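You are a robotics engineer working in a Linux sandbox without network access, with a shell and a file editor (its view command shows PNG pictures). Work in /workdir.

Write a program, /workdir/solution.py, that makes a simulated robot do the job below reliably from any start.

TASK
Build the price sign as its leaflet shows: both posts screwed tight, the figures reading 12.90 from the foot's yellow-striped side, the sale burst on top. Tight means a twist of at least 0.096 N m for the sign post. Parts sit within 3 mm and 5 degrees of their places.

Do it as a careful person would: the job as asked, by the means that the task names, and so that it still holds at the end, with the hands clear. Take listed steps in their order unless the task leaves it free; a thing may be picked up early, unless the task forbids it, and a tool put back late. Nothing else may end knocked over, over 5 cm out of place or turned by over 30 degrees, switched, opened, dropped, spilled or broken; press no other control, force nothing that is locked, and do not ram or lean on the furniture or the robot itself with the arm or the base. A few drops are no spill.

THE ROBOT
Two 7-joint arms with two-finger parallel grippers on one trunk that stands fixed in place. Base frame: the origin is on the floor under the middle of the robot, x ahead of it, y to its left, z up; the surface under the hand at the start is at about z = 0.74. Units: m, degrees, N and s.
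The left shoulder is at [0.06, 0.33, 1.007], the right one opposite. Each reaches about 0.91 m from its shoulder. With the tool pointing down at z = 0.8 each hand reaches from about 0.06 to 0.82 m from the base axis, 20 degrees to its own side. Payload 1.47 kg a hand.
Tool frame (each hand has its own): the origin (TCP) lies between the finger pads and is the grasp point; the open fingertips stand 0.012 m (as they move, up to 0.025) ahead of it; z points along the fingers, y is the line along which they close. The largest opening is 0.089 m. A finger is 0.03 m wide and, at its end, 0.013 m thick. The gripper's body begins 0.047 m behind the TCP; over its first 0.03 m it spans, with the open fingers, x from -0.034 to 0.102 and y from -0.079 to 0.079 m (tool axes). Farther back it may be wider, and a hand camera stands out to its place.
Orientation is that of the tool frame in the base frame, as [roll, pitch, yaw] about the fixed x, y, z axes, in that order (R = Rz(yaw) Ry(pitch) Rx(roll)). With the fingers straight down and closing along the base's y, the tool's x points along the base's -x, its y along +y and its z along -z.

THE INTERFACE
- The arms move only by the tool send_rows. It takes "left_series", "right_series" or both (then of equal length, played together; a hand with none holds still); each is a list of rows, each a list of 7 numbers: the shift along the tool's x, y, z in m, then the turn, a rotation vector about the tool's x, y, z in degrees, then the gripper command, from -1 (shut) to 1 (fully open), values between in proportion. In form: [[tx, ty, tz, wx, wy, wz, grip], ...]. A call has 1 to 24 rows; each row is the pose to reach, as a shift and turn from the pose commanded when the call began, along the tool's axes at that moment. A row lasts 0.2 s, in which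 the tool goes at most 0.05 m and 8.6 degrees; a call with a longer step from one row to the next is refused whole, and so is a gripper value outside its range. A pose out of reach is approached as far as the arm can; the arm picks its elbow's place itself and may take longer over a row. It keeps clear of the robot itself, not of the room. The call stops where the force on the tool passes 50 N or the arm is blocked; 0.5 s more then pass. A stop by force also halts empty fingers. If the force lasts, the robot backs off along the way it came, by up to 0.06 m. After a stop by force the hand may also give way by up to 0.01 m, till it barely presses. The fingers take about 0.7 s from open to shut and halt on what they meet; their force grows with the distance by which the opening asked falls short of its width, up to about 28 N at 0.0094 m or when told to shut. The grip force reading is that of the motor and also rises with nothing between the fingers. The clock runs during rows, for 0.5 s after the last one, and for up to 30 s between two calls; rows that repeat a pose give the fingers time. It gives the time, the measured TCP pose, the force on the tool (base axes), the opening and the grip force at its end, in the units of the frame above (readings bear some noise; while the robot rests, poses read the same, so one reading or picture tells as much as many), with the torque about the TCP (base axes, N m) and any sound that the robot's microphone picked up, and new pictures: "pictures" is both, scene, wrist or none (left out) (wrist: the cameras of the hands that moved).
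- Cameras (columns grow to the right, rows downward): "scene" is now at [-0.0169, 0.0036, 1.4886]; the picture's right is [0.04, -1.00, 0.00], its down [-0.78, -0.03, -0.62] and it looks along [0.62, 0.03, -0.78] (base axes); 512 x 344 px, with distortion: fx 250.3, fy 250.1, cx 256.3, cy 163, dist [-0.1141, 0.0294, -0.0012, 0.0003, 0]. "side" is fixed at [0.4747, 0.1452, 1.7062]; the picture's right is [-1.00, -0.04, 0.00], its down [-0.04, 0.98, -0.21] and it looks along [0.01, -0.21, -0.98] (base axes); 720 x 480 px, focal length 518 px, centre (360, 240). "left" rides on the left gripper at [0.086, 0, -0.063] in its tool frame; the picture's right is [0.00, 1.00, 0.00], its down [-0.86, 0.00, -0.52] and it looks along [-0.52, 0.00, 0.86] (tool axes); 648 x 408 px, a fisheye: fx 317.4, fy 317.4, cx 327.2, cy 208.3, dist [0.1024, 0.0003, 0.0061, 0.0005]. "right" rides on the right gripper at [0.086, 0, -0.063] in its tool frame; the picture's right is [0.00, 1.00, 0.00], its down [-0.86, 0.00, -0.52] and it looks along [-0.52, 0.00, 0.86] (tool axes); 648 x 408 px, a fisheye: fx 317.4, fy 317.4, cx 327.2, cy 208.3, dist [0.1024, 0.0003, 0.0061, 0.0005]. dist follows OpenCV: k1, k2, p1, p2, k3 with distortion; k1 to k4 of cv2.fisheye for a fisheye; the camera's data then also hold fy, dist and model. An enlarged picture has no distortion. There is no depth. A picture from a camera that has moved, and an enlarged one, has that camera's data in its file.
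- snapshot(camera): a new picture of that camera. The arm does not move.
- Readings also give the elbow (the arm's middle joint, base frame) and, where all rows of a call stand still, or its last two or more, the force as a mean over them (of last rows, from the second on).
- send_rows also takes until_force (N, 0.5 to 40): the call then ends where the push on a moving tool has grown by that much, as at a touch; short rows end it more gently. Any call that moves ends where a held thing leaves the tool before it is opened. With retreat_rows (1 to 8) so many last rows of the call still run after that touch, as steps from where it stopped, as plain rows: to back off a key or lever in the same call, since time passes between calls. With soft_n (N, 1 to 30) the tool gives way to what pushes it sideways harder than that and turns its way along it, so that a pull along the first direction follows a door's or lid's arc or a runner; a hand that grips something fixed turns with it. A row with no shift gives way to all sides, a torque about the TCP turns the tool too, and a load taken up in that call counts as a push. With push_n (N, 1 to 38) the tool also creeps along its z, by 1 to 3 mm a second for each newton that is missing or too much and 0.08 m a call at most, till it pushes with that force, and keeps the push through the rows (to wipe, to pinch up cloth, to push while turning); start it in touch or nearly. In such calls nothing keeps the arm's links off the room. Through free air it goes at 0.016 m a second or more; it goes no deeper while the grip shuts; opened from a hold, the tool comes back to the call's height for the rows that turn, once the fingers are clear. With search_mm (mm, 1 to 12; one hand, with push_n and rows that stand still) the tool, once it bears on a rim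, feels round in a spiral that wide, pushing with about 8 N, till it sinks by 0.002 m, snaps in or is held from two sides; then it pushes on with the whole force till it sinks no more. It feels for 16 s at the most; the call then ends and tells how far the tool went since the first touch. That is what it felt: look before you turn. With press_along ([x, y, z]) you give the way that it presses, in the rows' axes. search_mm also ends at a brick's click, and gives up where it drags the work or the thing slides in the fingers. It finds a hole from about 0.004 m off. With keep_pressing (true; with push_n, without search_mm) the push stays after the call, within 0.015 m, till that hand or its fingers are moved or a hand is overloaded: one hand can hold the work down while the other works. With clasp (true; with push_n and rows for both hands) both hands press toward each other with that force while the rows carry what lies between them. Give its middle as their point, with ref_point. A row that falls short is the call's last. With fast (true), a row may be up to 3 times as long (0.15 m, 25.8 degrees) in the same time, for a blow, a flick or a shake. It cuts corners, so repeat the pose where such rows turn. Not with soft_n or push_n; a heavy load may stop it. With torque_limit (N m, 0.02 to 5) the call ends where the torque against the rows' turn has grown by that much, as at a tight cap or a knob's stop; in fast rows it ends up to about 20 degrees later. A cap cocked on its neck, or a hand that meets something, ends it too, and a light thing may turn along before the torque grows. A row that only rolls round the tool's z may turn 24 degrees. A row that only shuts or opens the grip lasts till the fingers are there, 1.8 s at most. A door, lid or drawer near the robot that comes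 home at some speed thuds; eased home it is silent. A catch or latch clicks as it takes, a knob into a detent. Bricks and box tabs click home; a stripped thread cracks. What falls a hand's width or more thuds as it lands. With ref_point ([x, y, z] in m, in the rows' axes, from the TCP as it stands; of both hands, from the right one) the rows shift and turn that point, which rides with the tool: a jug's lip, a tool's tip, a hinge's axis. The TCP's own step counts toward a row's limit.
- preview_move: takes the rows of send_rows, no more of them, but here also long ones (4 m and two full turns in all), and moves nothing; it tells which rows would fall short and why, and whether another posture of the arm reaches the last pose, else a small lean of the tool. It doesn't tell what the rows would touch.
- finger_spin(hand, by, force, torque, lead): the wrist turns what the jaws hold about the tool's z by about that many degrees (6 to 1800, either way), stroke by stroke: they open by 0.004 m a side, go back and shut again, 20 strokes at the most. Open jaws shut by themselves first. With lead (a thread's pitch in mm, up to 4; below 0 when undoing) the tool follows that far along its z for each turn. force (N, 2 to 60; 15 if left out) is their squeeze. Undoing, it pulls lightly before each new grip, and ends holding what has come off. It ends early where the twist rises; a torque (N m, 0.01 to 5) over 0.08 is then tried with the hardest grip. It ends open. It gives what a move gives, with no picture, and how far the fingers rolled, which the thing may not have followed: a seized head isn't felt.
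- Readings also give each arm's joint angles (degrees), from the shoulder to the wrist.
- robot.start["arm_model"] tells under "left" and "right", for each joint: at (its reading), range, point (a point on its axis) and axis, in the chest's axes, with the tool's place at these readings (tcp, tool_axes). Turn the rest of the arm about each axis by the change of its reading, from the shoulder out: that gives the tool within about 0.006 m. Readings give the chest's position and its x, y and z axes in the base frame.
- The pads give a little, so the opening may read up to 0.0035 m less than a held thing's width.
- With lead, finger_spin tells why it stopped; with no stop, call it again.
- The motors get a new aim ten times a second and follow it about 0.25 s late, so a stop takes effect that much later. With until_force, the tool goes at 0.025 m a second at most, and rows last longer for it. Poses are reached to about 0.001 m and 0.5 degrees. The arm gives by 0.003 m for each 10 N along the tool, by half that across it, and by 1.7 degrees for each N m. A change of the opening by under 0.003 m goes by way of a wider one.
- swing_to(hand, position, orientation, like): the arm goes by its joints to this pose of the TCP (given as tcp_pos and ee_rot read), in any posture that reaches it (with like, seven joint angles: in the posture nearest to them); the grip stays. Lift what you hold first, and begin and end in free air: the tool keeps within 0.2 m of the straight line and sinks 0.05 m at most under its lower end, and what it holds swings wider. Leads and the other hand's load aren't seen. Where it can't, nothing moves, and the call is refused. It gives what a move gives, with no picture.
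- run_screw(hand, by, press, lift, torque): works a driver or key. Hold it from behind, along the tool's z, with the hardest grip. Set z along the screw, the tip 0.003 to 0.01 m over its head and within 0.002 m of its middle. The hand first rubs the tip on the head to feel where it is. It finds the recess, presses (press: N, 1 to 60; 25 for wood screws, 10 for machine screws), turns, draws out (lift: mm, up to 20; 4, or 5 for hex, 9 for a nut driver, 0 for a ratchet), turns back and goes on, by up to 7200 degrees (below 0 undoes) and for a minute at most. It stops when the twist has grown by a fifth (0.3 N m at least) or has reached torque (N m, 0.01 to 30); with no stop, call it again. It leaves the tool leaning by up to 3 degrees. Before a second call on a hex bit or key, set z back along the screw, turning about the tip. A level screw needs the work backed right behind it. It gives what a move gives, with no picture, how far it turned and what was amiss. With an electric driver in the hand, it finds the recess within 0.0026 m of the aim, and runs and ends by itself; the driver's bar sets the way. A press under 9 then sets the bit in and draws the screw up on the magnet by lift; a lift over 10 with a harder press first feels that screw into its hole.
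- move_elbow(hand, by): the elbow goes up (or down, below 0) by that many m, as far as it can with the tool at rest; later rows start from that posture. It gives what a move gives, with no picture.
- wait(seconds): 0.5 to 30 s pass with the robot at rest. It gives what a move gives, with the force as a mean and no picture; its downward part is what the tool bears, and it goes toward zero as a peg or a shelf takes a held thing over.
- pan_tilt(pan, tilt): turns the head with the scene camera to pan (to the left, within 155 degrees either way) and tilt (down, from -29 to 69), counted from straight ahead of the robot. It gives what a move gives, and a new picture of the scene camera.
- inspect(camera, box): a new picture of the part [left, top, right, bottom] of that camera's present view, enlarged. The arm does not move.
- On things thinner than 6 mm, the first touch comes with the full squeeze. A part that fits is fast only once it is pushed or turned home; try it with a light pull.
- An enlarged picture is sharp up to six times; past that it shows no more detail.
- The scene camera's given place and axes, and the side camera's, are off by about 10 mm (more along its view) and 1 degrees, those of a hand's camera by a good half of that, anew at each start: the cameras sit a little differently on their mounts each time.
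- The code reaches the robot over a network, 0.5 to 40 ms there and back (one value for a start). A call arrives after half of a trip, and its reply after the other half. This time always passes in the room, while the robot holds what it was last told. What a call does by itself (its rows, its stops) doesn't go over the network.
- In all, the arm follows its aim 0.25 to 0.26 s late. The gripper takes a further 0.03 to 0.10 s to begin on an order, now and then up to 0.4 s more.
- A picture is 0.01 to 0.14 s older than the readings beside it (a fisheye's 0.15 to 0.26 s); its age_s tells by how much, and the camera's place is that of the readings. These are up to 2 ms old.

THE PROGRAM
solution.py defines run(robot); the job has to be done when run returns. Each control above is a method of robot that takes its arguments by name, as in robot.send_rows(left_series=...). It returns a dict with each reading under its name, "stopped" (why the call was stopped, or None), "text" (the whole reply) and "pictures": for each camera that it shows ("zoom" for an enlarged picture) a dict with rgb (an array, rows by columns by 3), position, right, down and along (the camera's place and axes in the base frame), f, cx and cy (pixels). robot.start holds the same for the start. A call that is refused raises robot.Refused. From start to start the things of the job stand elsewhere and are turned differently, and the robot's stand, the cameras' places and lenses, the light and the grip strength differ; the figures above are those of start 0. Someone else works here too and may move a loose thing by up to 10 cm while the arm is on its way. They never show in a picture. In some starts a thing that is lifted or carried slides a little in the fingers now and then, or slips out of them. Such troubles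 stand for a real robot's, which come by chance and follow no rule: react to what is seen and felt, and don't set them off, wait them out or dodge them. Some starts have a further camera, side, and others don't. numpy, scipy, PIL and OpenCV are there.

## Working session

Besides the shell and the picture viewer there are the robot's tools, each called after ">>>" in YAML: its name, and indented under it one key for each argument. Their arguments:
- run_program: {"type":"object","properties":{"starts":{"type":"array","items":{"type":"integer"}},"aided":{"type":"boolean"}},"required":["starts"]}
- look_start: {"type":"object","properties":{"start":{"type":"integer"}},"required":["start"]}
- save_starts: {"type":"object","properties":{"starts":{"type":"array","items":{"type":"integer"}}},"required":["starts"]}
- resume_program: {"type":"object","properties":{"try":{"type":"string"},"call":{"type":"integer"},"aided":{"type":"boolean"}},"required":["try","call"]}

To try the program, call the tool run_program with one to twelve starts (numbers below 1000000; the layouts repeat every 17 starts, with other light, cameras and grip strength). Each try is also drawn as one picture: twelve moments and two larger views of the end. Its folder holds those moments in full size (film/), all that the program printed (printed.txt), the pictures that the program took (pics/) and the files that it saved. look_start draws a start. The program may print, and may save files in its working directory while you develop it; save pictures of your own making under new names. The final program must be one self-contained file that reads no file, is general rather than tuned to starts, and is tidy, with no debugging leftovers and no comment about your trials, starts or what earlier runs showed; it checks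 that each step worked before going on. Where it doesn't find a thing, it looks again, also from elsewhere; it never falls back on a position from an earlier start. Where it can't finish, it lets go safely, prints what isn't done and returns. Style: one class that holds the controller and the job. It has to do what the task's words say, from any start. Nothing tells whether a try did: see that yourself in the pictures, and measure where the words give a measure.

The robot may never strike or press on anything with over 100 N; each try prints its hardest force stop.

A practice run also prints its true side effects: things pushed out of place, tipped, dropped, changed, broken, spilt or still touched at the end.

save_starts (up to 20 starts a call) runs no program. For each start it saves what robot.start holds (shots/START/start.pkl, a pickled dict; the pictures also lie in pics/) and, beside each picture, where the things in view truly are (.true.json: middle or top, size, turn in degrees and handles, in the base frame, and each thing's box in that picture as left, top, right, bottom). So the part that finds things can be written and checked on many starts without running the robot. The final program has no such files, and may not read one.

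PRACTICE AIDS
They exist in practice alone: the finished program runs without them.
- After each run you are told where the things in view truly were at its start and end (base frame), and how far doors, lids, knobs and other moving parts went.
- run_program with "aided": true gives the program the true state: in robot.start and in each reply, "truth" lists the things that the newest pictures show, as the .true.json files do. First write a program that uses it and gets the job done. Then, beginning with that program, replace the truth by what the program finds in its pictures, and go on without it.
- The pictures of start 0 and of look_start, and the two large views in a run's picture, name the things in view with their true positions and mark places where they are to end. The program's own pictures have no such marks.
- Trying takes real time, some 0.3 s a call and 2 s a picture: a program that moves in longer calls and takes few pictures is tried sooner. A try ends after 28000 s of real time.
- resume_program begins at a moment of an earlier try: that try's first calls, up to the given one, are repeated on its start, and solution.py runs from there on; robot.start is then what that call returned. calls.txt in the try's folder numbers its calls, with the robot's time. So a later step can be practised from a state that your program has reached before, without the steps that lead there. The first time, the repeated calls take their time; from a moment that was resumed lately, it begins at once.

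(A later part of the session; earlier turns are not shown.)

>>> run_program:
  starts: [1017,1018,1019,1020,1021,1022,1023,1024,1025,1026,1027,1028]

```text
start 1017: the program ran to its end; ended at 916 s after 532 calls; force stops 0; side effects: none; picture: runs/039_start1017/film.png
truly, at the start (base frame, m): sign foot middle [0.662, 0.082, 0.754], turned -18.0 degrees; figure rail middle [0.644, -0.07, 0.759], turned 138.0 degrees; figure one tile middle [0.518, -0.042, 0.776], turned -45.0 degrees; figure two tile middle [0.661, -0.184, 0.776], turned -45.0 degrees; figure nine tile middle [0.471, 0.005, 0.776], turned -45.0 degrees; figure zero tile middle [0.566, -0.09, 0.776], turned -45.0 degrees; sale burst middle [0.82, -0.064, 0.812], turned -45.0 degrees; sign post middle [0.507, 0.175, 0.789], turned -45.0 degrees; sign post middle [0.564, 0.231, 0.789], turned -45.0 degrees; figure seven tile middle [0.613, -0.137, 0.776], turned -45.0 degrees; figure five tile middle [0.424, 0.052, 0.776], turned -45.0 degrees
truly, at the end (base frame, m): sign foot middle [0.625, 0.082, 0.754], turned -11.0 degrees; figure rail middle [0.625, 0.082, 0.847], turned 170.0 degrees; figure one tile middle [0.549, 0.095, 0.87], turned -11.0 degrees; figure two tile middle [0.592, 0.087, 0.87], turned -10.0 degrees; figure nine tile middle [0.658, 0.074, 0.87], turned -10.0 degrees; figure zero tile middle [0.702, 0.068, 0.87], turned -10.0 degrees; sale burst middle [0.625, 0.083, 0.907], turned -10.0 degrees; sign post middle [0.684, 0.07, 0.799], turned -63.0 degrees; sign post middle [0.567, 0.093, 0.799], turned 143.0 degrees
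truly, parts that move: pink tray left inner wall turns from 90 (shut) to 0 (open) degrees: 0 at the start, 0 to 0 on the way, 0 at the end; pink tray left wall top turns from 90 (shut) to 0 (open) degrees: 0 at the start, 0 to 0 on the way, 0 at the end; pink tray left front ear turns from 90 (shut) to 0 (open) degrees: 0 at the start, 0 to 0 on the way, 0 at the end; pink tray left outer wall turns from 90 (shut) to 0 (open) degrees: 0 at the start, 0 to 0 on the way, 0 at the end; pink tray left back ear turns from 90 (shut) to 0 (open) degrees: 0 at the start, 0 to 0 on the way, 0 at the end
The sign is built.

start 1018: the program ran to its end; ended at 846 s after 516 calls; force stops 0; side effects: none; picture: runs/039_start1018/film.png
truly, at the start (base frame, m): sign foot middle [0.616, 0.147, 0.754], turned 77.0 degrees; figure rail middle [0.697, -0.101, 0.759], turned 123.0 degrees; figure one tile middle [0.483, -0.007, 0.776], turned -45.0 degrees; figure two tile middle [0.625, -0.149, 0.776], turned -45.0 degrees; figure nine tile middle [0.436, 0.04, 0.776], turned -45.0 degrees; figure zero tile middle [0.53, -0.054, 0.776], turned -45.0 degrees; sale burst middle [0.784, -0.029, 0.812], turned -45.0 degrees; sign post middle [0.472, 0.21, 0.789], turned -45.0 degrees; sign post middle [0.528, 0.267, 0.789], turned -45.0 degrees; figure five tile middle [0.388, 0.088, 0.776], turned -45.0 degrees; figure seven tile middle [0.578, -0.102, 0.776], turned -45.0 degrees; price sign leaflet middle [0.814, 0.276, 0.873], turned -45.0 degrees
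truly, at the end (base frame, m): sign foot middle [0.616, 0.147, 0.754], turned 77.0 degrees; figure rail middle [0.616, 0.148, 0.847], turned 77.0 degrees; figure one tile middle [0.599, 0.072, 0.87], turned 77.0 degrees; figure two tile middle [0.609, 0.114, 0.87], turned 77.0 degrees; figure nine tile middle [0.624, 0.18, 0.87], turned 77.0 degrees; figure zero tile middle [0.634, 0.224, 0.87], turned 77.0 degrees; sale burst middle [0.615, 0.148, 0.907], turned -103.0 degrees; sign post middle [0.63, 0.206, 0.799], turned 24.0 degrees; sign post middle [0.602, 0.089, 0.799], turned 174.0 degrees; figure five tile middle [0.388, 0.088, 0.776], turned -45.0 degrees
truly, parts that move: pink tray left inner wall turns from 90 (shut) to 0 (open) degrees: 0 at the start, 0 to 0 on the way, 0 at the end; pink tray left wall top turns from 90 (shut) to 0 (open) degrees: 0 at the start, 0 to 0 on the way, 0 at the end; pink tray left front ear turns from 90 (shut) to 0 (open) degrees: 0 at the start, 0 to 0 on the way, 0 at the end; pink tray left outer wall turns from 90 (shut) to 0 (open) degrees: 0 at the start, 0 to 0 on the way, 0 at the end; pink tray left back ear turns from 90 (shut) to 0 (open) degrees: 0 at the start, 0 to 0 on the way, 0 at the end; pink tray front wall turns from 90 (shut) to 0 (open) degrees: 0 at the start, 0 to 0 on the way, 0 at the end
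The sign is built.

start 1019: the program ran to its end; ended at 1149 s after 686 calls; force stops 0; side effects: none; picture: runs/039_start1019/film.png
truly, at the start (base frame, m): sign foot middle [0.712, 0.024, 0.754], turned -35.0 degrees; figure rail middle [0.632, -0.061, 0.759], turned -53.0 degrees; figure one tile middle [0.518, -0.113, 0.776], turned -45.0 degrees; figure two tile middle [0.66, -0.255, 0.776], turned -45.0 degrees; figure nine tile middle [0.471, -0.066, 0.776], turned -45.0 degrees; figure zero tile middle [0.566, -0.16, 0.776], turned -45.0 degrees; sale burst middle [0.82, -0.135, 0.812], turned -45.0 degrees; sign post middle [0.507, 0.104, 0.789], turned -45.0 degrees; sign post middle [0.564, 0.161, 0.789], turned -45.0 degrees; figure five tile middle [0.424, -0.018, 0.776], turned -45.0 degrees; figure seven tile middle [0.613, -0.208, 0.776], turned -45.0 degrees
truly, at the end (base frame, m): sign foot middle [0.613, -0.007, 0.754], turned -1.0 degrees; figure rail middle [0.612, -0.007, 0.847], turned -1.0 degrees; figure one tile middle [0.534, -0.008, 0.87], turned -1.0 degrees; figure two tile middle [0.578, -0.008, 0.87], turned -1.0 degrees; figure nine tile middle [0.646, -0.009, 0.87], turned -1.0 degrees; figure zero tile middle [0.69, -0.01, 0.87], turned -1.0 degrees; sale burst middle [0.612, -0.006, 0.907], turned -1.0 degrees; sign post middle [0.672, -0.008, 0.799], turned -141.0 degrees; sign post middle [0.553, -0.006, 0.799], turned 99.0 degrees
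truly, parts that move: pink tray left inner wall turns from 90 (shut) to 0 (open) degrees: 0 at the start, 0 to 0 on the way, 0 at the end; pink tray left wall top turns from 90 (shut) to 0 (open) degrees: 0 at the start, 0 to 0 on the way, 0 at the end; pink tray left outer wall turns from 90 (shut) to 0 (open) degrees: 0 at the start, 0 to 0 on the way, 0 at the end; pink tray left front ear turns from 90 (shut) to 0 (open) degrees: 0 at the start, 0 to 0 on the way, 0 at the end; pink tray left back ear turns from 90 (shut) to 0 (open) degrees: 0 at the start, 0 to 0 on the way, 0 at the end
The sign is built.

start 1020: the program ran to its end; ended at 1031 s after 648 calls; force stops 0; side effects: none; picture: runs/039_start1020/film.png
truly, at the start (base frame, m): sign foot middle [0.521, 0.07, 0.754], turned 167.0 degrees; figure rail middle [0.541, -0.136, 0.759], turned -46.0 degrees; figure one tile middle [0.412, -0.078, 0.776], turned -45.0 degrees; figure two tile middle [0.554, -0.22, 0.776], turned -45.0 degrees; figure nine tile middle [0.365, -0.03, 0.776], turned -45.0 degrees; figure zero tile middle [0.46, -0.125, 0.776], turned -45.0 degrees; sale burst middle [0.714, -0.099, 0.812], turned -45.0 degrees; sign post middle [0.401, 0.139, 0.789], turned -45.0 degrees; sign post middle [0.457, 0.196, 0.789], turned -45.0 degrees; figure seven tile middle [0.507, -0.172, 0.776], turned -45.0 degrees; price sign leaflet middle [0.727, 0.207, 0.873], turned -47.0 degrees; figure five tile middle [0.318, 0.017, 0.776], turned -45.0 degrees
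truly, at the end (base frame, m): sign foot middle [0.521, 0.071, 0.754], turned 168.0 degrees; figure rail middle [0.521, 0.071, 0.847], turned 168.0 degrees; figure one tile middle [0.597, 0.055, 0.87], turned 168.0 degrees; figure two tile middle [0.554, 0.064, 0.87], turned 168.0 degrees; figure nine tile middle [0.487, 0.078, 0.87], turned 168.0 degrees; figure zero tile middle [0.444, 0.087, 0.87], turned 168.0 degrees; sale burst middle [0.52, 0.07, 0.907], turned -12.0 degrees; sign post middle [0.462, 0.084, 0.799], turned 119.0 degrees; sign post middle [0.58, 0.058, 0.799], turned 104.0 degrees; figure seven tile middle [0.508, -0.173, 0.776], turned -45.0 degrees
truly, parts that move: pink tray left inner wall turns from 90 (shut) to 0 (open) degrees: 0 at the start, 0 to 0 on the way, 0 at the end; pink tray left wall top turns from 90 (shut) to 0 (open) degrees: 0 at the start, 0 to 0 on the way, 0 at the end; pink tray left outer wall turns from 90 (shut) to 0 (open) degrees: 0 at the start, 0 to 0 on the way, 0 at the end; pink tray left front ear turns from 90 (shut) to 0 (open) degrees: 0 at the start, 0 to 0 on the way, 0 at the end; pink tray left back ear turns from 90 (shut) to 0 (open) degrees: 0 at the start, 0 to 0 on the way, 0 at the end
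The sign is built.

start 1021: the program ran to its end; ended at 1242 s after 741 calls; force stops 0; side effects: none; picture: runs/039_start1021/film.png
truly, at the start (base frame, m): sign foot middle [0.718, 0.163, 0.754], turned -55.0 degrees; figure rail middle [0.605, 0.07, 0.759], turned 151.0 degrees; figure one tile middle [0.554, -0.007, 0.776], turned -45.0 degrees; figure two tile middle [0.696, -0.149, 0.776], turned -45.0 degrees; figure nine tile middle [0.506, 0.04, 0.776], turned -45.0 degrees; figure zero tile middle [0.601, -0.054, 0.776], turned -45.0 degrees; sale burst middle [0.855, -0.029, 0.812], turned -45.0 degrees; sign post middle [0.542, 0.21, 0.789], turned -45.0 degrees; sign post middle [0.599, 0.267, 0.789], turned -45.0 degrees; figure five tile middle [0.459, 0.088, 0.776], turned -45.0 degrees; figure seven tile middle [0.648, -0.102, 0.776], turned -45.0 degrees
truly, at the end (base frame, m): sign foot middle [0.651, 0.112, 0.754], turned -7.0 degrees; figure rail middle [0.651, 0.112, 0.847], turned 173.0 degrees; figure one tile middle [0.573, 0.121, 0.87], turned -7.0 degrees; figure two tile middle [0.617, 0.115, 0.87], turned -7.0 degrees; figure nine tile middle [0.684, 0.108, 0.87], turned -6.0 degrees; figure zero tile middle [0.728, 0.102, 0.87], turned -7.0 degrees; sale burst middle [0.651, 0.112, 0.907], turned -7.0 degrees; sign post middle [0.711, 0.104, 0.799], turned 62.0 degrees; sign post middle [0.591, 0.119, 0.799], turned -60.0 degrees
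truly, parts that move: pink tray left inner wall turns from 90 (shut) to 0 (open) degrees: 0 at the start, 0 to 0 on the way, 0 at the end; pink tray left wall top turns from 90 (shut) to 0 (open) degrees: 0 at the start, 0 to 0 on the way, 0 at the end; pink tray left front ear turns from 90 (shut) to 0 (open) degrees: 0 at the start, 0 to 0 on the way, 0 at the end; pink tray left outer wall turns from 90 (shut) to 0 (open) degrees: 0 at the start, 0 to 0 on the way, 0 at the end; pink tray left back ear turns from 90 (shut) to 0 (open) degrees: 0 at the start, 0 to 0 on the way, 0 at the end
The sign is built.

start 1022: the program ran to its end; ended at 830 s after 497 calls; force stops 0; side effects: none; picture: runs/039_start1022/film.png
truly, at the start (base frame, m): sign foot middle [0.615, 0.15, 0.754], turned -38.0 degrees; figure rail middle [0.471, 0.038, 0.759], turned -49.0 degrees; figure one tile middle [0.412, -0.007, 0.776], turned -45.0 degrees; figure two tile middle [0.554, -0.149, 0.776], turned -45.0 degrees; figure nine tile middle [0.365, 0.04, 0.776], turned -45.0 degrees; figure zero tile middle [0.46, -0.054, 0.776], turned -45.0 degrees; sale burst middle [0.714, -0.029, 0.812], turned -45.0 degrees; sign post middle [0.401, 0.21, 0.789], turned -45.0 degrees; sign post middle [0.458, 0.267, 0.789], turned -45.0 degrees; figure seven tile middle [0.507, -0.102, 0.776], turned -45.0 degrees; price sign leaflet middle [0.765, 0.26, 0.873], turned -43.0 degrees; figure five tile middle [0.318, 0.088, 0.776], turned -45.0 degrees
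truly, at the end (base frame, m): sign foot middle [0.614, 0.15, 0.754], turned -38.0 degrees; figure rail middle [0.614, 0.15, 0.847], turned -37.0 degrees; figure one tile middle [0.552, 0.197, 0.87], turned -37.0 degrees; figure two tile middle [0.587, 0.17, 0.87], turned -37.0 degrees; figure nine tile middle [0.641, 0.129, 0.87], turned -37.0 degrees; figure zero tile middle [0.676, 0.102, 0.87], turned -37.0 degrees; sale burst middle [0.615, 0.151, 0.907], turned -37.0 degrees; sign post middle [0.661, 0.113, 0.799], turned 122.0 degrees; sign post middle [0.566, 0.187, 0.799], turned -89.0 degrees; figure five tile middle [0.318, 0.088, 0.776], turned -45.0 degrees
truly, parts that move: pink tray left inner wall turns from 90 (shut) to 0 (open) degrees: 0 at the start, 0 to 0 on the way, 0 at the end; pink tray left wall top turns from 90 (shut) to 0 (open) degrees: 0 at the start, 0 to 0 on the way, 0 at the end; pink tray left front ear turns from 90 (shut) to 0 (open) degrees: 0 at the start, 0 to 0 on the way, 0 at the end; pink tray left outer wall turns from 90 (shut) to 0 (open) degrees: 0 at the start, 0 to 0 on the way, 0 at the end; pink tray left back ear turns from 90 (shut) to 0 (open) degrees: 0 at the start, 0 to 0 on the way, 0 at the end
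The sign is built.

start 1023: the program ran to its end; ended at 850 s after 504 calls; force stops 0; side effects: none; picture: runs/039_start1023/film.png
truly, at the start (base frame, m): sign foot middle [0.606, 0.095, 0.754], turned -64.0 degrees; figure rail middle [0.635, -0.127, 0.759], turned 125.0 degrees; figure one tile middle [0.448, -0.042, 0.776], turned -45.0 degrees; figure two tile middle [0.59, -0.184, 0.776], turned -45.0 degrees; figure nine tile middle [0.4, 0.005, 0.776], turned -45.0 degrees; figure zero tile middle [0.495, -0.09, 0.776], turned -45.0 degrees; sale burst middle [0.749, -0.064, 0.812], turned -45.0 degrees; sign post middle [0.436, 0.175, 0.789], turned -45.0 degrees; sign post middle [0.493, 0.231, 0.789], turned -45.0 degrees; figure five tile middle [0.353, 0.052, 0.776], turned -45.0 degrees; figure seven tile middle [0.542, -0.137, 0.776], turned -45.0 degrees; price sign leaflet middle [0.761, 0.265, 0.873], turned -45.0 degrees
truly, at the end (base frame, m): sign foot middle [0.605, 0.095, 0.754], turned -64.0 degrees; figure rail middle [0.605, 0.094, 0.847], turned -64.0 degrees; figure one tile middle [0.569, 0.164, 0.87], turned -64.0 degrees; figure two tile middle [0.59, 0.125, 0.87], turned -64.0 degrees; figure nine tile middle [0.62, 0.063, 0.87], turned -64.0 degrees; figure zero tile middle [0.638, 0.023, 0.87], turned -64.0 degrees; sale burst middle [0.604, 0.094, 0.907], turned -64.0 degrees; sign post middle [0.632, 0.041, 0.799], turned -120.0 degrees; sign post middle [0.579, 0.149, 0.799], turned -121.0 degrees; figure five tile middle [0.353, 0.052, 0.776], turned -45.0 degrees
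truly, parts that move: pink tray left inner wall turns from 90 (shut) to 0 (open) degrees: 0 at the start, 0 to 0 on the way, 0 at the end; pink tray left wall top turns from 90 (shut) to 0 (open) degrees: 0 at the start, 0 to 0 on the way, 0 at the end; pink tray left front ear turns from 90 (shut) to 0 (open) degrees: 0 at the start, 0 to 0 on the way, 0 at the end; pink tray left outer wall turns from 90 (shut) to 0 (open) degrees: 0 at the start, 0 to 0 on the way, 0 at the end; pink tray left back ear turns from 90 (shut) to 0 (open) degrees: 0 at the start, 0 to 0 on the way, 0 at the end
The sign is built.

start 1024: the program ran to its end; ended at 1024 s after 574 calls; force stops 0; side effects: none; picture: runs/039_start1024/film.png
truly, at the start (base frame, m): sign foot middle [0.709, 0.167, 0.754], turned -37.0 degrees; figure rail middle [0.699, -0.025, 0.759], turned -67.0 degrees; figure one tile middle [0.554, -0.007, 0.776], turned -45.0 degrees; figure two tile middle [0.696, -0.149, 0.776], turned -45.0 degrees; figure nine tile middle [0.506, 0.04, 0.776], turned -45.0 degrees; figure zero tile middle [0.601, -0.054, 0.776], turned -45.0 degrees; sale burst middle [0.855, -0.029, 0.812], turned -45.0 degrees; sign post middle [0.542, 0.21, 0.789], turned -45.0 degrees; sign post middle [0.599, 0.267, 0.789], turned -45.0 degrees; figure five tile middle [0.459, 0.088, 0.776], turned -45.0 degrees; price sign leaflet middle [0.865, 0.273, 0.873], turned -47.0 degrees; figure seven tile middle [0.648, -0.102, 0.776], turned -45.0 degrees
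truly, at the end (base frame, m): sign foot middle [0.655, 0.1, 0.754], turned 8.0 degrees; figure rail middle [0.656, 0.1, 0.847], turned 8.0 degrees; figure one tile middle [0.578, 0.088, 0.87], turned 8.0 degrees; figure two tile middle [0.622, 0.095, 0.87], turned 8.0 degrees; figure nine tile middle [0.69, 0.103, 0.87], turned 8.0 degrees; figure zero tile middle [0.733, 0.111, 0.87], turned 9.0 degrees; sale burst middle [0.656, 0.1, 0.907], turned 8.0 degrees; sign post middle [0.714, 0.109, 0.799], turned 17.0 degrees; sign post middle [0.596, 0.092, 0.799], turned -44.0 degrees
truly, parts that move: pink tray left inner wall turns from 90 (shut) to 0 (open) degrees: 0 at the start, 0 to 0 on the way, 0 at the end; pink tray left wall top turns from 90 (shut) to 0 (open) degrees: 0 at the start, 0 to 0 on the way, 0 at the end; pink tray left front ear turns from 90 (shut) to 0 (open) degrees: 0 at the start, 0 to 0 on the way, 0 at the end; pink tray left outer wall turns from 90 (shut) to 0 (open) degrees: 0 at the start, 0 to 0 on the way, 0 at the end; pink tray left back ear turns from 90 (shut) to 0 (open) degrees: 0 at the start, 0 to 0 on the way, 0 at the end
The sign is built.

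start 1025: the program ran to its end; ended at 1009 s after 600 calls; force stops 0; side effects: none; picture: runs/039_start1025/film.png
truly, at the start (base frame, m): sign foot middle [0.633, 0.057, 0.754], turned 105.0 degrees; figure rail middle [0.537, -0.015, 0.759], turned 136.0 degrees; figure one tile middle [0.483, -0.078, 0.776], turned -45.0 degrees; figure two tile middle [0.625, -0.22, 0.776], turned -45.0 degrees; figure nine tile middle [0.436, -0.03, 0.776], turned -45.0 degrees; figure zero tile middle [0.53, -0.125, 0.776], turned -45.0 degrees; sale burst middle [0.784, -0.099, 0.812], turned -45.0 degrees; sign post middle [0.472, 0.139, 0.789], turned -45.0 degrees; sign post middle [0.528, 0.196, 0.789], turned -45.0 degrees; figure five tile middle [0.388, 0.017, 0.776], turned -45.0 degrees; figure seven tile middle [0.578, -0.172, 0.776], turned -45.0 degrees
truly, at the end (base frame, m): sign foot middle [0.632, 0.056, 0.754], turned 105.0 degrees; figure rail middle [0.632, 0.057, 0.847], turned -75.0 degrees; figure one tile middle [0.652, -0.018, 0.87], turned 105.0 degrees; figure two tile middle [0.641, 0.025, 0.87], turned 105.0 degrees; figure nine tile middle [0.623, 0.09, 0.87], turned 105.0 degrees; figure zero tile middle [0.612, 0.132, 0.87], turned 105.0 degrees; sale burst middle [0.632, 0.057, 0.907], turned -75.0 degrees; sign post middle [0.617, 0.115, 0.799], turned -156.0 degrees; sign post middle [0.647, -0.002, 0.799], turned -101.0 degrees
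truly, parts that move: pink tray left inner wall turns from 90 (shut) to 0 (open) degrees: 0 at the start, 0 to 0 on the way, 0 at the end; pink tray left wall top turns from 90 (shut) to 0 (open) degrees: 0 at the start, 0 to 0 on the way, 0 at the end; pink tray left front ear turns from 90 (shut) to 0 (open) degrees: 0 at the start, 0 to 0 on the way, 0 at the end; pink tray left outer wall turns from 90 (shut) to 0 (open) degrees: 0 at the start, 0 to 0 on the way, 0 at the end; pink tray left back ear turns from 90 (shut) to 0 (open) degrees: 0 at the start, 0 to 0 on the way, 0 at the end
The sign is built.

start 1026: the program ran to its end; ended at 1205 s after 720 calls; force stops 0; side effects: none; picture: runs/039_start1026/film.png
truly, at the start (base frame, m): sign foot middle [0.641, 0.114, 0.754], turned 104.0 degrees; figure rail middle [0.393, 0.205, 0.759], turned 51.0 degrees; figure one tile middle [0.518, 0.028, 0.776], turned -45.0 degrees; figure two tile middle [0.661, -0.114, 0.776], turned -45.0 degrees; figure nine tile middle [0.471, 0.076, 0.776], turned -45.0 degrees; figure zero tile middle [0.566, -0.019, 0.776], turned -45.0 degrees; sale burst middle [0.82, 0.007, 0.812], turned -45.0 degrees; sign post middle [0.507, 0.245, 0.789], turned -45.0 degrees; sign post middle [0.564, 0.302, 0.789], turned -45.0 degrees; figure seven tile middle [0.613, -0.066, 0.776], turned -45.0 degrees; figure five tile middle [0.424, 0.123, 0.776], turned -45.0 degrees; price sign leaflet middle [0.809, 0.311, 0.873], turned -38.0 degrees
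truly, at the end (base frame, m): sign foot middle [0.64, 0.114, 0.754], turned 104.0 degrees; figure rail middle [0.641, 0.115, 0.847], turned 104.0 degrees; figure one tile middle [0.66, 0.04, 0.87], turned 104.0 degrees; figure two tile middle [0.649, 0.082, 0.87], turned 104.0 degrees; figure nine tile middle [0.633, 0.148, 0.87], turned 104.0 degrees; figure zero tile middle [0.622, 0.191, 0.87], turned 104.0 degrees; sale burst middle [0.641, 0.115, 0.907], turned -76.0 degrees; sign post middle [0.626, 0.173, 0.799], turned -159.0 degrees; sign post middle [0.655, 0.056, 0.799], turned -68.0 degrees; figure five tile middle [0.424, 0.123, 0.776], turned -45.0 degrees
truly, parts that move: pink tray left inner wall turns from 90 (shut) to 0 (open) degrees: 0 at the start, 0 to 0 on the way, 0 at the end; pink tray left wall top turns from 90 (shut) to 0 (open) degrees: 0 at the start, 0 to 0 on the way, 0 at the end; pink tray left front ear turns from 90 (shut) to 0 (open) degrees: 0 at the start, 0 to 0 on the way, 0 at the end; pink tray left outer wall turns from 90 (shut) to 0 (open) degrees: 0 at the start, 0 to 0 on the way, 0 at the end; pink tray left back ear turns from 90 (shut) to 0 (open) degrees: 0 at the start, 0 to 0 on the way, 0 at the end; pink tray front wall turns from 90 (shut) to 0 (open) degrees: 0 at the start, 0 to 0 on the way, 0 at the end
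The sign is built.

start 1027: the program ran to its end; ended at 910 s after 539 calls; force stops 0; side effects: none; picture: runs/039_start1027/film.png
truly, at the start (base frame, m): sign foot middle [0.676, 0.051, 0.754], turned -60.0 degrees; figure rail middle [0.551, -0.017, 0.759], turned -57.0 degrees; figure one tile middle [0.483, -0.078, 0.776], turned -45.0 degrees; figure two tile middle [0.625, -0.22, 0.776], turned -45.0 degrees; figure nine tile middle [0.436, -0.03, 0.776], turned -45.0 degrees; figure zero tile middle [0.53, -0.125, 0.776], turned -45.0 degrees; sale burst middle [0.784, -0.099, 0.812], turned -45.0 degrees; sign post middle [0.472, 0.139, 0.789], turned -45.0 degrees; sign post middle [0.528, 0.196, 0.789], turned -45.0 degrees; figure seven tile middle [0.578, -0.172, 0.776], turned -45.0 degrees; figure five tile middle [0.388, 0.017, 0.776], turned -45.0 degrees; price sign leaflet middle [0.824, 0.184, 0.873], turned -42.0 degrees
truly, at the end (base frame, m): sign foot middle [0.648, 0.096, 0.754], turned -59.0 degrees; figure rail middle [0.648, 0.096, 0.847], turned -59.0 degrees; figure one tile middle [0.608, 0.163, 0.87], turned -59.0 degrees; figure two tile middle [0.631, 0.125, 0.87], turned -59.0 degrees; figure nine tile middle [0.665, 0.067, 0.87], turned -59.0 degrees; figure zero tile middle [0.687, 0.028, 0.87], turned -59.0 degrees; sale burst middle [0.648, 0.096, 0.907], turned -59.0 degrees; sign post middle [0.678, 0.045, 0.799], turned -113.0 degrees; sign post middle [0.617, 0.148, 0.799], turned -112.0 degrees
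truly, parts that move: pink tray left inner wall turns from 90 (shut) to 0 (open) degrees: 0 at the start, 0 to 0 on the way, 0 at the end; pink tray left wall top turns from 90 (shut) to 0 (open) degrees: 0 at the start, 0 to 0 on the way, 0 at the end; pink tray left front ear turns from 90 (shut) to 0 (open) degrees: 0 at the start, 0 to 0 on the way, 0 at the end; pink tray left outer wall turns from 90 (shut) to 0 (open) degrees: 0 at the start, 0 to 0 on the way, 0 at the end; pink tray left back ear turns from 90 (shut) to 0 (open) degrees: 0 at the start, 0 to 0 on the way, 0 at the end
The sign is built.

start 1028: the program ran to its end; ended at 978 s after 558 calls; force stops 0; side effects: none; picture: runs/039_start1028/film.png
truly, at the start (base frame, m): sign foot middle [0.654, 0.106, 0.754], turned -41.0 degrees; figure rail middle [0.767, -0.195, 0.759], turned -134.0 degrees; figure one tile middle [0.518, -0.042, 0.776], turned -45.0 degrees; figure two tile middle [0.661, -0.184, 0.776], turned -45.0 degrees; figure nine tile middle [0.471, 0.005, 0.776], turned -45.0 degrees; figure zero tile middle [0.566, -0.09, 0.776], turned -45.0 degrees; sale burst middle [0.82, -0.064, 0.812], turned -45.0 degrees; sign post middle [0.507, 0.175, 0.789], turned -45.0 degrees; sign post middle [0.564, 0.231, 0.789], turned -45.0 degrees; figure seven tile middle [0.613, -0.137, 0.776], turned -45.0 degrees; figure five tile middle [0.424, 0.052, 0.776], turned -45.0 degrees
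truly, at the end (base frame, m): sign foot middle [0.654, 0.106, 0.754], turned -41.0 degrees; figure rail middle [0.654, 0.106, 0.847], turned 140.0 degrees; figure one tile middle [0.595, 0.156, 0.87], turned -40.0 degrees; figure two tile middle [0.628, 0.127, 0.87], turned -40.0 degrees; figure nine tile middle [0.68, 0.083, 0.87], turned -40.0 degrees; figure zero tile middle [0.713, 0.054, 0.87], turned -40.0 degrees; sale burst middle [0.656, 0.107, 0.907], turned -40.0 degrees; sign post middle [0.7, 0.067, 0.799], turned 55.0 degrees; sign post middle [0.609, 0.145, 0.799], turned -92.0 degrees
truly, parts that move: pink tray left inner wall turns from 90 (shut) to 0 (open) degrees: 0 at the start, 0 to 0 on the way, 0 at the end; pink tray left wall top turns from 90 (shut) to 0 (open) degrees: 0 at the start, 0 to 0 on the way, 0 at the end; pink tray left front ear turns from 90 (shut) to 0 (open) degrees: 0 at the start, 0 to 0 on the way, 0 at the end; pink tray left outer wall turns from 90 (shut) to 0 (open) degrees: 0 at the start, 0 to 0 on the way, 0 at the end; pink tray left back ear turns from 90 (shut) to 0 (open) degrees: 0 at the start, 0 to 0 on the way, 0 at the end; pink tray front wall turns from 90 (shut) to 0 (open) degrees: 0 at the start, 0 to 0 on the way, 0 at the end
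The sign is built.
```

```bash
cd /workdir && cp solution.py v39.py && ls runs/039_start1021 runs/039_start1021/film && cat runs/039_start1021/printed.txt | cut -c1-300 | head; cat t7.py | head -40
```

```text
runs/039_start1021:
calls.txt
film
film.png
pics
printed.txt
solution.py

runs/039_start1021/film:
00_0s.png
01_32s.png
02_73s.png
03_112s.png
04_170s.png
05_238s.png
06_399s.png
07_536s.png
08_804s.png
09_940s.png
10_1101s.png
11_1242s.png
The sign is built.
from rp import *
import sys
for d in sorted(glob.glob('runs/02[89]_*')):
    fs=sorted(glob.glob(d+'/snap/*'))[-8:]
    tr={}
    for f in fs:
        for x in pickle.load(open(f,'rb'))['state']['fresh']: tr[x['name']]=x
    ft=tr['sign foot']; R=turn(z=ft['yaw'])[:3,:3]; out=[]
    for n,x0 in (('figure rail',0),('figure one tile',-.0787),('figure two tile',-.034),('figure nine tile',.034),('figure zero tile',.0787),('sale burst',0)):
        x=tr[n]; e=((np.array(x['centre'])-ft['centre'])@R-(x0,0,0))*1000
        out.append('%4.1f %4.1f t%d y%4.1f'%(e[0],e[1],x['tilt'],(x['yaw']-ft['yaw']+90)%180-90))
    print(d[5:],' | '.join(out))
print(tr['sale burst'])
```

View /workdir/runs/039_start1021/film.png

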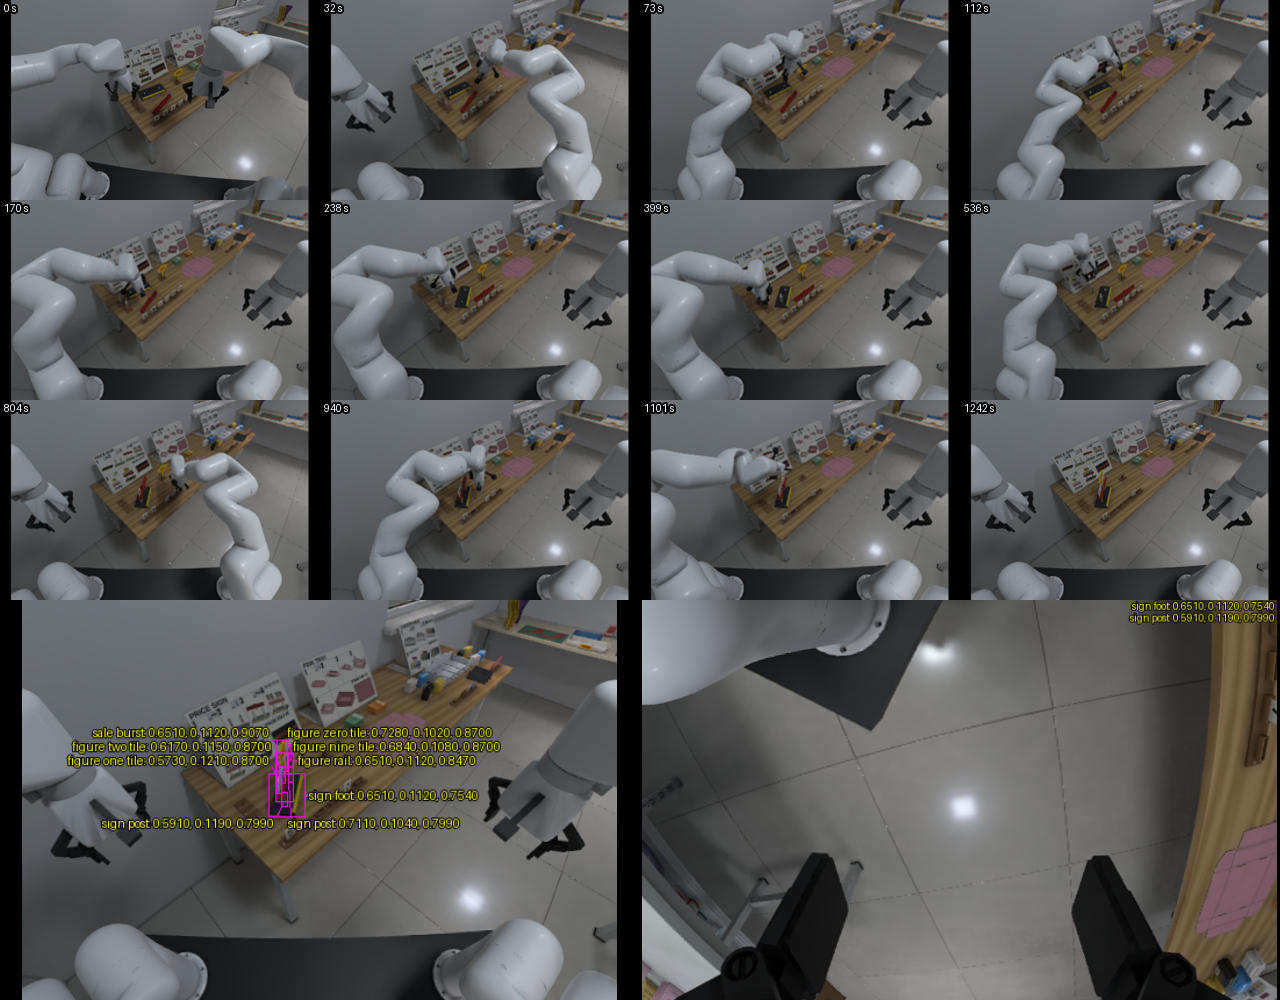

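```bash
cd /workdir && head -c 1500 runs/039_start1021/calls.txt; echo; echo ...; grep -n "finger_spin" runs/039_start1021/calls.txt | cut -c1-400; for d in runs/039_*; do echo "$d: $(wc -l < $d/calls.txt) calls; $(grep -ci 'thud' $d/calls.txt) thud; $(grep -ci 'left the\|leaves\|slip' $d/calls.txt) slip"; done; ls runs/039_start1021/pics | tail -5
```

```text
1 1.7 s swing_to
2 2.4 s send_rows
3 4.2 s swing_to
4 4.9 s send_rows
5 6.0 s pan_tilt
6 6.1 s inspect
7 8.7 s pan_tilt
8 8.8 s inspect
9 8.9 s inspect
10 9.0 s inspect
11 9.1 s inspect
12 9.2 s inspect
13 9.3 s inspect
14 9.4 s inspect
15 9.5 s inspect
16 9.6 s inspect
17 9.7 s inspect
18 9.8 s inspect
19 9.9 s inspect
20 10.0 s inspect
21 10.1 s inspect
22 10.2 s inspect
23 10.3 s inspect
24 10.4 s inspect
25 10.5 s inspect
26 10.5 s inspect
27 13.6 s swing_to
28 14.3 s send_rows
29 14.4 s inspect
30 19.7 s swing_to
31 20.4 s send_rows
32 20.4 s inspect
33 23.5 s swing_to
34 24.2 s send_rows
35 24.2 s inspect
36 26.9 s swing_to
37 27.6 s send_rows
38 27.7 s inspect
39 31.7 s swing_to
40 32.4 s send_rows
41 32.4 s inspect
42 37.8 s swing_to
43 38.6 s send_rows
44 38.6 s inspect
45 44.5 s swing_to
46 45.2 s send_rows
47 45.2 s inspect
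48 51.8 s swing_to
49 52.5 s send_rows
50 55.5 s swing_to
51 56.2 s send_rows
52 56.2 s inspect
53 61.6 s swing_to
54 62.3 s send_rows
55 62.4 s inspect
56 65.1 s swing_to
57 65.8 s send_rows
58 65.8 s inspect
59 67.6 s swing_to
60 68.3 s send_rows
61 68.3 s inspect
62 72.7 s swing_to
63 73.4 s send_rows
64 73.5 s inspect
65 79.0 s swing_to
66 79.8 s send_rows
67 79.8 s inspect
68 82.8 s swing_to
69 83.5 s send_rows
70 83.5 s inspect
71 90.1 s swing_to
72 90.8 s send_rows
73 91.9 s pan_tilt
74 91.9 s inspect
75 92.0 s inspect
76 92.1 s inspect
77 92.2 s inspect
78 92.4 s inspect
79 92.5 s inspect
80 92.6 s inspect
81 92.7 s inspect
82 92.8 s ins
...
203:203 354.5 s finger_spin
370:370 651.8 s finger_spin
runs/039_start1017: 532 calls; 0 thud; 0 slip
runs/039_start1018: 516 calls; 0 thud; 0 slip
runs/039_start1019: 686 calls; 0 thud; 0 slip
runs/039_start1020: 648 calls; 0 thud; 0 slip
runs/039_start1021: 740 calls; 0 thud; 0 slip
runs/039_start1022: 497 calls; 0 thud; 0 slip
runs/039_start1023: 504 calls; 0 thud; 0 slip
runs/039_start1024: 574 calls; 0 thud; 0 slip
runs/039_start1025: 600 calls; 0 thud; 0 slip
runs/039_start1026: 720 calls; 0 thud; 0 slip
runs/039_start1027: 539 calls; 0 thud; 0 slip
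runs/039_start1028: 557 calls; 0 thud; 0 slip
784_zoom.png
787_zoom.json
787_zoom.png
790_zoom.json
790_zoom.png
```

```bash
cd /workdir && cat > t39.py <<'EOF'
import numpy as np
# foot(x,y,yaw), rail, one, two, nine, zero, burst, post, post  (from the reply of run 039)
D={1017:[(.625,.082,-11),(.625,.082,170),(.549,.095,-11),(.592,.087,-10),(.658,.074,-10),(.702,.068,-10),(.625,.083,-10),(.684,.07),(.567,.093)],
1018:[(.616,.147,77),(.616,.148,77),(.599,.072,77),(.609,.114,77),(.624,.18,77),(.634,.224,77),(.615,.148,-103),(.63,.206),(.602,.089)],
1019:[(.613,-.007,-1),(.612,-.007,-1),(.534,-.008,-1),(.578,-.008,-1),(.646,-.009,-1),(.69,-.01,-1),(.612,-.006,-1),(.672,-.008),(.553,-.006)],
1020:[(.521,.071,168),(.521,.071,168),(.597,.055,168),(.554,.064,168),(.487,.078,168),(.444,.087,168),(.52,.07,-12),(.462,.084),(.58,.058)],
1021:[(.651,.112,-7),(.651,.112,173),(.573,.121,-7),(.617,.115,-7),(.684,.108,-6),(.728,.102,-7),(.651,.112,-7),(.711,.104),(.591,.119)],
1022:[(.614,.15,-38),(.614,.15,-37),(.552,.197,-37),(.587,.17,-37),(.641,.129,-37),(.676,.102,-37),(.615,.151,-37),(.661,.113),(.566,.187)],
1023:[(.605,.095,-64),(.605,.094,-64),(.569,.164,-64),(.59,.125,-64),(.62,.063,-64),(.638,.023,-64),(.604,.094,-64),(.632,.041),(.579,.149)],
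1024:[(.655,.1,8),(.656,.1,8),(.578,.088,8),(.622,.095,8),(.69,.103,8),(.733,.111,9),(.656,.1,8),(.714,.109),(.596,.092)],
1025:[(.632,.056,105),(.632,.057,-75),(.652,-.018,105),(.641,.025,105),(.623,.09,105),(.612,.132,105),(.632,.057,-75),(.617,.115),(.647,-.002)],
1026:[(.64,.114,104),(.641,.115,104),(.66,.04,104),(.649,.082,104),(.633,.148,104),(.622,.191,104),(.641,.115,-76),(.626,.173),(.655,.056)],
1027:[(.648,.096,-59),(.648,.096,-59),(.608,.163,-59),(.631,.125,-59),(.665,.067,-59),(.687,.028,-59),(.648,.096,-59),(.678,.045),(.617,.148)],
1028:[(.654,.106,-41),(.654,.106,140),(.595,.156,-40),(.628,.127,-40),(.68,.083,-40),(.713,.054,-40),(.656,.107,-40),(.7,.067),(.609,.145)]}
E=[]
for s,v in D.items():
    f=np.array(v[0]); r=np.array(v[1]); a=np.radians(f[2]); R=np.array([[np.cos(a),-np.sin(a)],[np.sin(a),np.cos(a)]])
    e=[((np.array(p[:2])-f[:2])@R-(x,0))*1000 for p,x in zip(v[1:],(0,-.0787,-.034,.034,.0787,0,.06,-.06))]
    E.append(e); print(s,' | '.join('%4.1f %4.1f'%tuple(x) for x in e))
print(np.mean(E,0).round(1).tolist()); print(np.linalg.norm(E,axis=2).max(0).round(1))
EOF
python t39.py
```

```text
1017  0.0  0.0 |  1.6 -1.7 |  0.7 -1.4 | -0.1 -1.6 | -0.4  0.9 | -0.2  1.0 |  0.2 -0.5 |  1.0 -0.3
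1018  1.0  0.2 |  1.8 -0.3 |  0.3 -0.6 | -0.0 -0.4 |  0.4 -0.2 |  0.7  1.2 |  0.6 -0.4 |  0.3  0.6
1019 -1.0 -0.0 | -0.3 -2.4 | -1.0 -1.6 | -1.0 -1.4 | -1.7 -1.7 | -1.0  1.0 | -1.0  0.0 | -0.0 -0.0
1020  0.0  0.0 |  1.0 -0.2 |  0.3 -0.0 |  0.7  0.2 | -0.1  0.4 |  0.8  1.2 |  0.4 -0.4 | -0.4  0.4
1021  0.0  0.0 |  0.2 -0.6 | -0.1 -1.2 | -0.8  0.1 | -1.1 -0.5 |  0.0  0.0 |  0.5 -0.6 | -0.4 -0.4
1022  0.0  0.0 |  0.9 -1.1 |  0.4 -0.9 |  0.2  0.1 | -0.3  0.3 |  0.2  1.4 | -0.2 -0.2 | -0.6 -0.4
1023  0.9 -0.4 |  0.9 -2.1 |  0.5 -0.3 |  1.3 -0.5 |  0.5 -1.9 |  0.5 -1.3 |  0.4  0.6 |  0.1  0.3
1024  1.0 -0.1 |  0.8 -1.2 |  0.6 -0.4 |  1.1 -1.9 |  0.1  0.0 |  1.0 -0.1 | -0.3  0.7 |  0.5  0.3
1025  1.0 -0.3 |  2.0 -0.2 |  1.7 -0.7 |  1.2 -0.1 | -0.1 -0.4 |  1.0 -0.3 |  0.9 -0.8 |  0.1  0.5
1026  0.7 -1.2 |  2.1 -1.5 |  0.8 -1.0 |  0.7 -1.4 |  0.4 -1.2 |  0.7 -1.2 |  0.6 -0.7 |  0.1 -0.5
1027  0.0  0.0 |  0.7  0.2 |  0.4  0.4 | -0.4 -0.4 | -0.3 -1.6 |  0.0  0.0 | -0.8 -0.6 | -0.5  0.2
1028  0.0  0.0 |  1.4 -1.0 |  0.6 -1.2 |  0.7 -0.3 | -0.1 -0.5 |  0.9  2.1 |  0.3  0.7 |  0.5 -0.1
[[0.3, -0.2], [1.1, -1.0], [0.4, -0.7], [0.3, -0.6], [-0.2, -0.5], [0.4, 0.4], [0.1, -0.2], [0.0, 0.1]]
[1.4 2.6 1.9 2.2 2.3 2.2 1.2 1. ]
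```

```bash
cd /workdir && for d in runs/039_*; do echo "$d: pan_tilt at $(grep pan_tilt $d/calls.txt | awk '{printf "%s ",$1}') | spin at $(grep finger_spin $d/calls.txt | awk '{printf "%s ",$1}') | inspects $(grep -c inspect $d/calls.txt)"; done; cat mont.py; ls runs/039_start1020/pics | wc -l; ls runs/039_start1020/pics | head -20; cat runs/039_start1020/pics/$(ls runs/039_start1020/pics | grep json | tail -1)
```

```text
runs/039_start1017: pan_tilt at 5 7 72 111  | spin at 176 222  | inspects 130
runs/039_start1018: pan_tilt at 5 7 76 119  | spin at 150 196  | inspects 132
runs/039_start1019: pan_tilt at 5 7 72 112 142  | spin at 237 284 285  | inspects 174
runs/039_start1020: pan_tilt at 5 7 74 116 318  | spin at 152 198  | inspects 170
runs/039_start1021: pan_tilt at 5 7 73 113 240  | spin at 203 370  | inspects 176
runs/039_start1022: pan_tilt at 5 7 75 118  | spin at 152 195  | inspects 133
runs/039_start1023: pan_tilt at 5 7 77 122  | spin at 154 196  | inspects 135
runs/039_start1024: pan_tilt at 7 9 76 116  | spin at 208 209 251  | inspects 136
runs/039_start1025: pan_tilt at 5 7 72 112  | spin at 152 197  | inspects 138
runs/039_start1026: pan_tilt at 7 9 77 119 317  | spin at 155 199  | inspects 174
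runs/039_start1027: pan_tilt at 5 7 73 113  | spin at 170 215 216  | inspects 133
runs/039_start1028: pan_tilt at 5 7 74 115  | spin at 150 197 198  | inspects 133
import sys,cv2,numpy as np,os
out,cols,w=sys.argv[1],int(sys.argv[2]),int(sys.argv[3]); ims=[]
for f in sys.argv[4:]:
    im=cv2.imread(f); k=w/im.shape[1]; im=cv2.resize(im,None,fx=k,fy=k,interpolation=cv2.INTER_AREA if k<1 else cv2.INTER_CUBIC)[:,:w]
    if im.shape[1]<w: im=np.pad(im,((0,0),(0,w-im.shape[1]),(0,0)))
    cv2.putText(im,os.path.basename(f)[:-4],(5,16),0,0.5,(0,255,255),1); ims.append(im)
rows=[]
for i in range(0,len(ims),cols):
    r=ims[i:i+cols]; h=max(a.shape[0] for a in r)
    r=[np.pad(a,((0,h-a.shape[0]),(0,0),(0,0))) for a in r]; r+=[r[0]*0]*(cols-len(r)); rows.append(np.hstack(r))
cv2.imwrite(out,np.vstack(rows))
358
000_left.json
000_left.png
000_right.json
000_right.png
000_scene.json
000_scene.png
000_side.json
000_side.png
005_scene.json
005_scene.png
006_zoom.json
006_zoom.png
007_scene.json
007_scene.png
008_zoom.json
008_zoom.png
009_zoom.json
009_zoom.png
010_zoom.json
010_zoom.png
{"position": [0.6011, 0.1388, 1.0888], "right": [0.6406, -0.7678, -0.0018], "down": [-0.6642, -0.5554, 0.5003], "along": [-0.3851, -0.3193, -0.8659], "f": 530.3, "cx": 337.7, "cy": 350.0, "age_s": 0.184}
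```

```bash
cd /workdir && for s in 1019:142 1020:318 1021:240 1026:317; do d=runs/039_start${s%:*}; c=${s#*:}; echo $d; sed -n "$((c-22)),$((c+1))p" $d/calls.txt | awk '{printf "%s:%s:%s ",$1,$2,$4}'; echo; ls $d/pics | grep png | awk -F_ -v c=$c '$1>c-40 && $1<c+75 {printf "%s ",$0}'; echo; done
```

```text
runs/039_start1019
120:157.0:inspect 121:160.7:send_rows 122:166.3:swing_to 123:167.0:send_rows 124:167.0:inspect 125:168.4:send_rows 126:169.3:send_rows 127:170.2:send_rows 128:172.1:send_rows 129:173.1:send_rows 130:174.0:send_rows 131:174.9:send_rows 132:176.0:send_rows 133:177.7:send_rows 134:179.2:send_rows 135:180.2:swing_to 136:181.3:send_rows 137:182.4:send_rows 138:183.5:send_rows 139:185.2:send_rows 140:188.2:swing_to 141:188.9:send_rows 142:189.9:pan_tilt 143:189.9:inspect 
104_zoom.png 108_zoom.png 112_zoom.png 116_zoom.png 120_zoom.png 124_zoom.png 128_scene.png 129_zoom.png 130_zoom.png 134_zoom.png 137_zoom.png 142_zoom.png 163_scene.png 164_zoom.png 165_zoom.png 166_zoom.png 167_zoom.png 168_zoom.png 169_zoom.png 170_zoom.png 171_zoom.png 172_zoom.png 173_zoom.png 174_zoom.png 175_zoom.png 176_zoom.png 177_zoom.png 178_zoom.png 179_zoom.png 180_zoom.png 181_zoom.png 182_zoom.png 187_zoom.png 190_zoom.png 194_zoom.png 197_zoom.png 200_zoom.png 207_zoom.png 
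runs/039_start1020
296:517.2:inspect 297:519.8:swing_to 298:520.5:send_rows 299:520.5:inspect 300:523.4:send_rows 301:525.2:swing_to 302:525.9:send_rows 303:528.2:send_rows 304:529.5:send_rows 305:530.5:send_rows 306:531.4:send_rows 307:533.3:send_rows 308:534.2:send_rows 309:535.1:send_rows 310:536.4:send_rows 311:538.1:send_rows 312:541.6:swing_to 313:542.7:send_rows 314:544.0:send_rows 315:545.7:send_rows 316:548.3:swing_to 317:549.0:send_rows 318:550.0:pan_tilt 319:550.1:inspect 
281_zoom.png 284_zoom.png 302_zoom.png 303_zoom.png 304_zoom.png 321_zoom.png 324_zoom.png 327_zoom.png 330_zoom.png 350_scene.png 351_zoom.png 352_zoom.png 353_zoom.png 354_zoom.png 355_zoom.png 356_zoom.png 357_zoom.png 358_zoom.png 359_zoom.png 360_zoom.png 361_zoom.png 362_zoom.png 363_zoom.png 364_zoom.png 365_zoom.png 366_zoom.png 367_zoom.png 368_zoom.png 369_zoom.png 370_zoom.png 371_zoom.png 375_zoom.png 378_zoom.png 381_zoom.png 387_zoom.png 392_zoom.png 
runs/039_start1021
218:377.4:swing_to 219:378.1:send_rows 220:378.1:inspect 221:380.0:send_rows 222:384.6:swing_to 223:385.3:send_rows 224:387.7:send_rows 225:389.0:send_rows 226:389.9:send_rows 227:390.9:send_rows 228:392.8:send_rows 229:393.7:send_rows 230:394.6:send_rows 231:395.6:send_rows 232:396.9:send_rows 233:398.6:send_rows 234:401.6:swing_to 235:402.7:send_rows 236:404.0:send_rows 237:405.7:send_rows 238:408.8:swing_to 239:409.5:send_rows 240:410.6:pan_tilt 241:410.6:inspect 
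202_zoom.png 219_zoom.png 241_zoom.png 244_zoom.png 247_zoom.png 251_zoom.png 272_scene.png 273_zoom.png 274_zoom.png 275_zoom.png 276_zoom.png 277_zoom.png 278_zoom.png 279_zoom.png 280_zoom.png 281_zoom.png 282_zoom.png 283_zoom.png 284_zoom.png 285_zoom.png 286_zoom.png 287_zoom.png 288_zoom.png 289_zoom.png 290_zoom.png 291_zoom.png 295_zoom.png 298_zoom.png 301_zoom.png 305_zoom.png 308_zoom.png 311_zoom.png 314_zoom.png 
runs/039_start1026
295:530.1:swing_to 296:530.8:send_rows 297:530.8:inspect 298:536.8:swing_to 299:537.5:send_rows 300:537.5:inspect 301:539.7:send_rows 302:543.2:swing_to 303:543.9:send_rows 304:546.2:send_rows 305:547.5:send_rows 306:549.5:send_rows 307:550.4:send_rows 308:551.3:send_rows 309:552.2:send_rows 310:553.5:send_rows 311:555.2:send_rows 312:557.2:send_rows 313:559.9:swing_to 314:561.0:send_rows 315:565.5:swing_to 316:566.2:send_rows 317:567.2:pan_tilt 318:567.2:inspect 
278_zoom.png 281_zoom.png 285_zoom.png 304_zoom.png 305_zoom.png 306_zoom.png 322_zoom.png 326_zoom.png 329_zoom.png 332_zoom.png 350_scene.png 351_zoom.png 352_zoom.png 353_zoom.png 354_zoom.png 355_zoom.png 356_zoom.png 357_zoom.png 358_zoom.png 359_zoom.png 360_zoom.png 361_zoom.png 362_zoom.png 363_zoom.png 364_zoom.png 365_zoom.png 366_zoom.png 367_zoom.png 368_zoom.png 369_zoom.png 370_zoom.png 375_zoom.png 378_zoom.png 381_zoom.png 385_zoom.png 391_zoom.png 
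```

```bash
cd /workdir && a=runs/039_start1019/pics; b=runs/039_start1020/pics; c=runs/039_start1021/pics; d=runs/039_start1026/pics; python mont.py my/m39.png 5 300 $a/134_zoom.png $a/137_zoom.png $a/142_zoom.png $a/187_zoom.png $a/190_zoom.png $b/327_zoom.png $b/330_zoom.png $b/375_zoom.png $b/378_zoom.png $b/381_zoom.png $c/247_zoom.png $c/251_zoom.png $c/295_zoom.png $c/298_zoom.png $c/301_zoom.png $d/329_zoom.png $d/332_zoom.png $d/375_zoom.png $d/378_zoom.png $d/381_zoom.png
```

```text
(no output)
```

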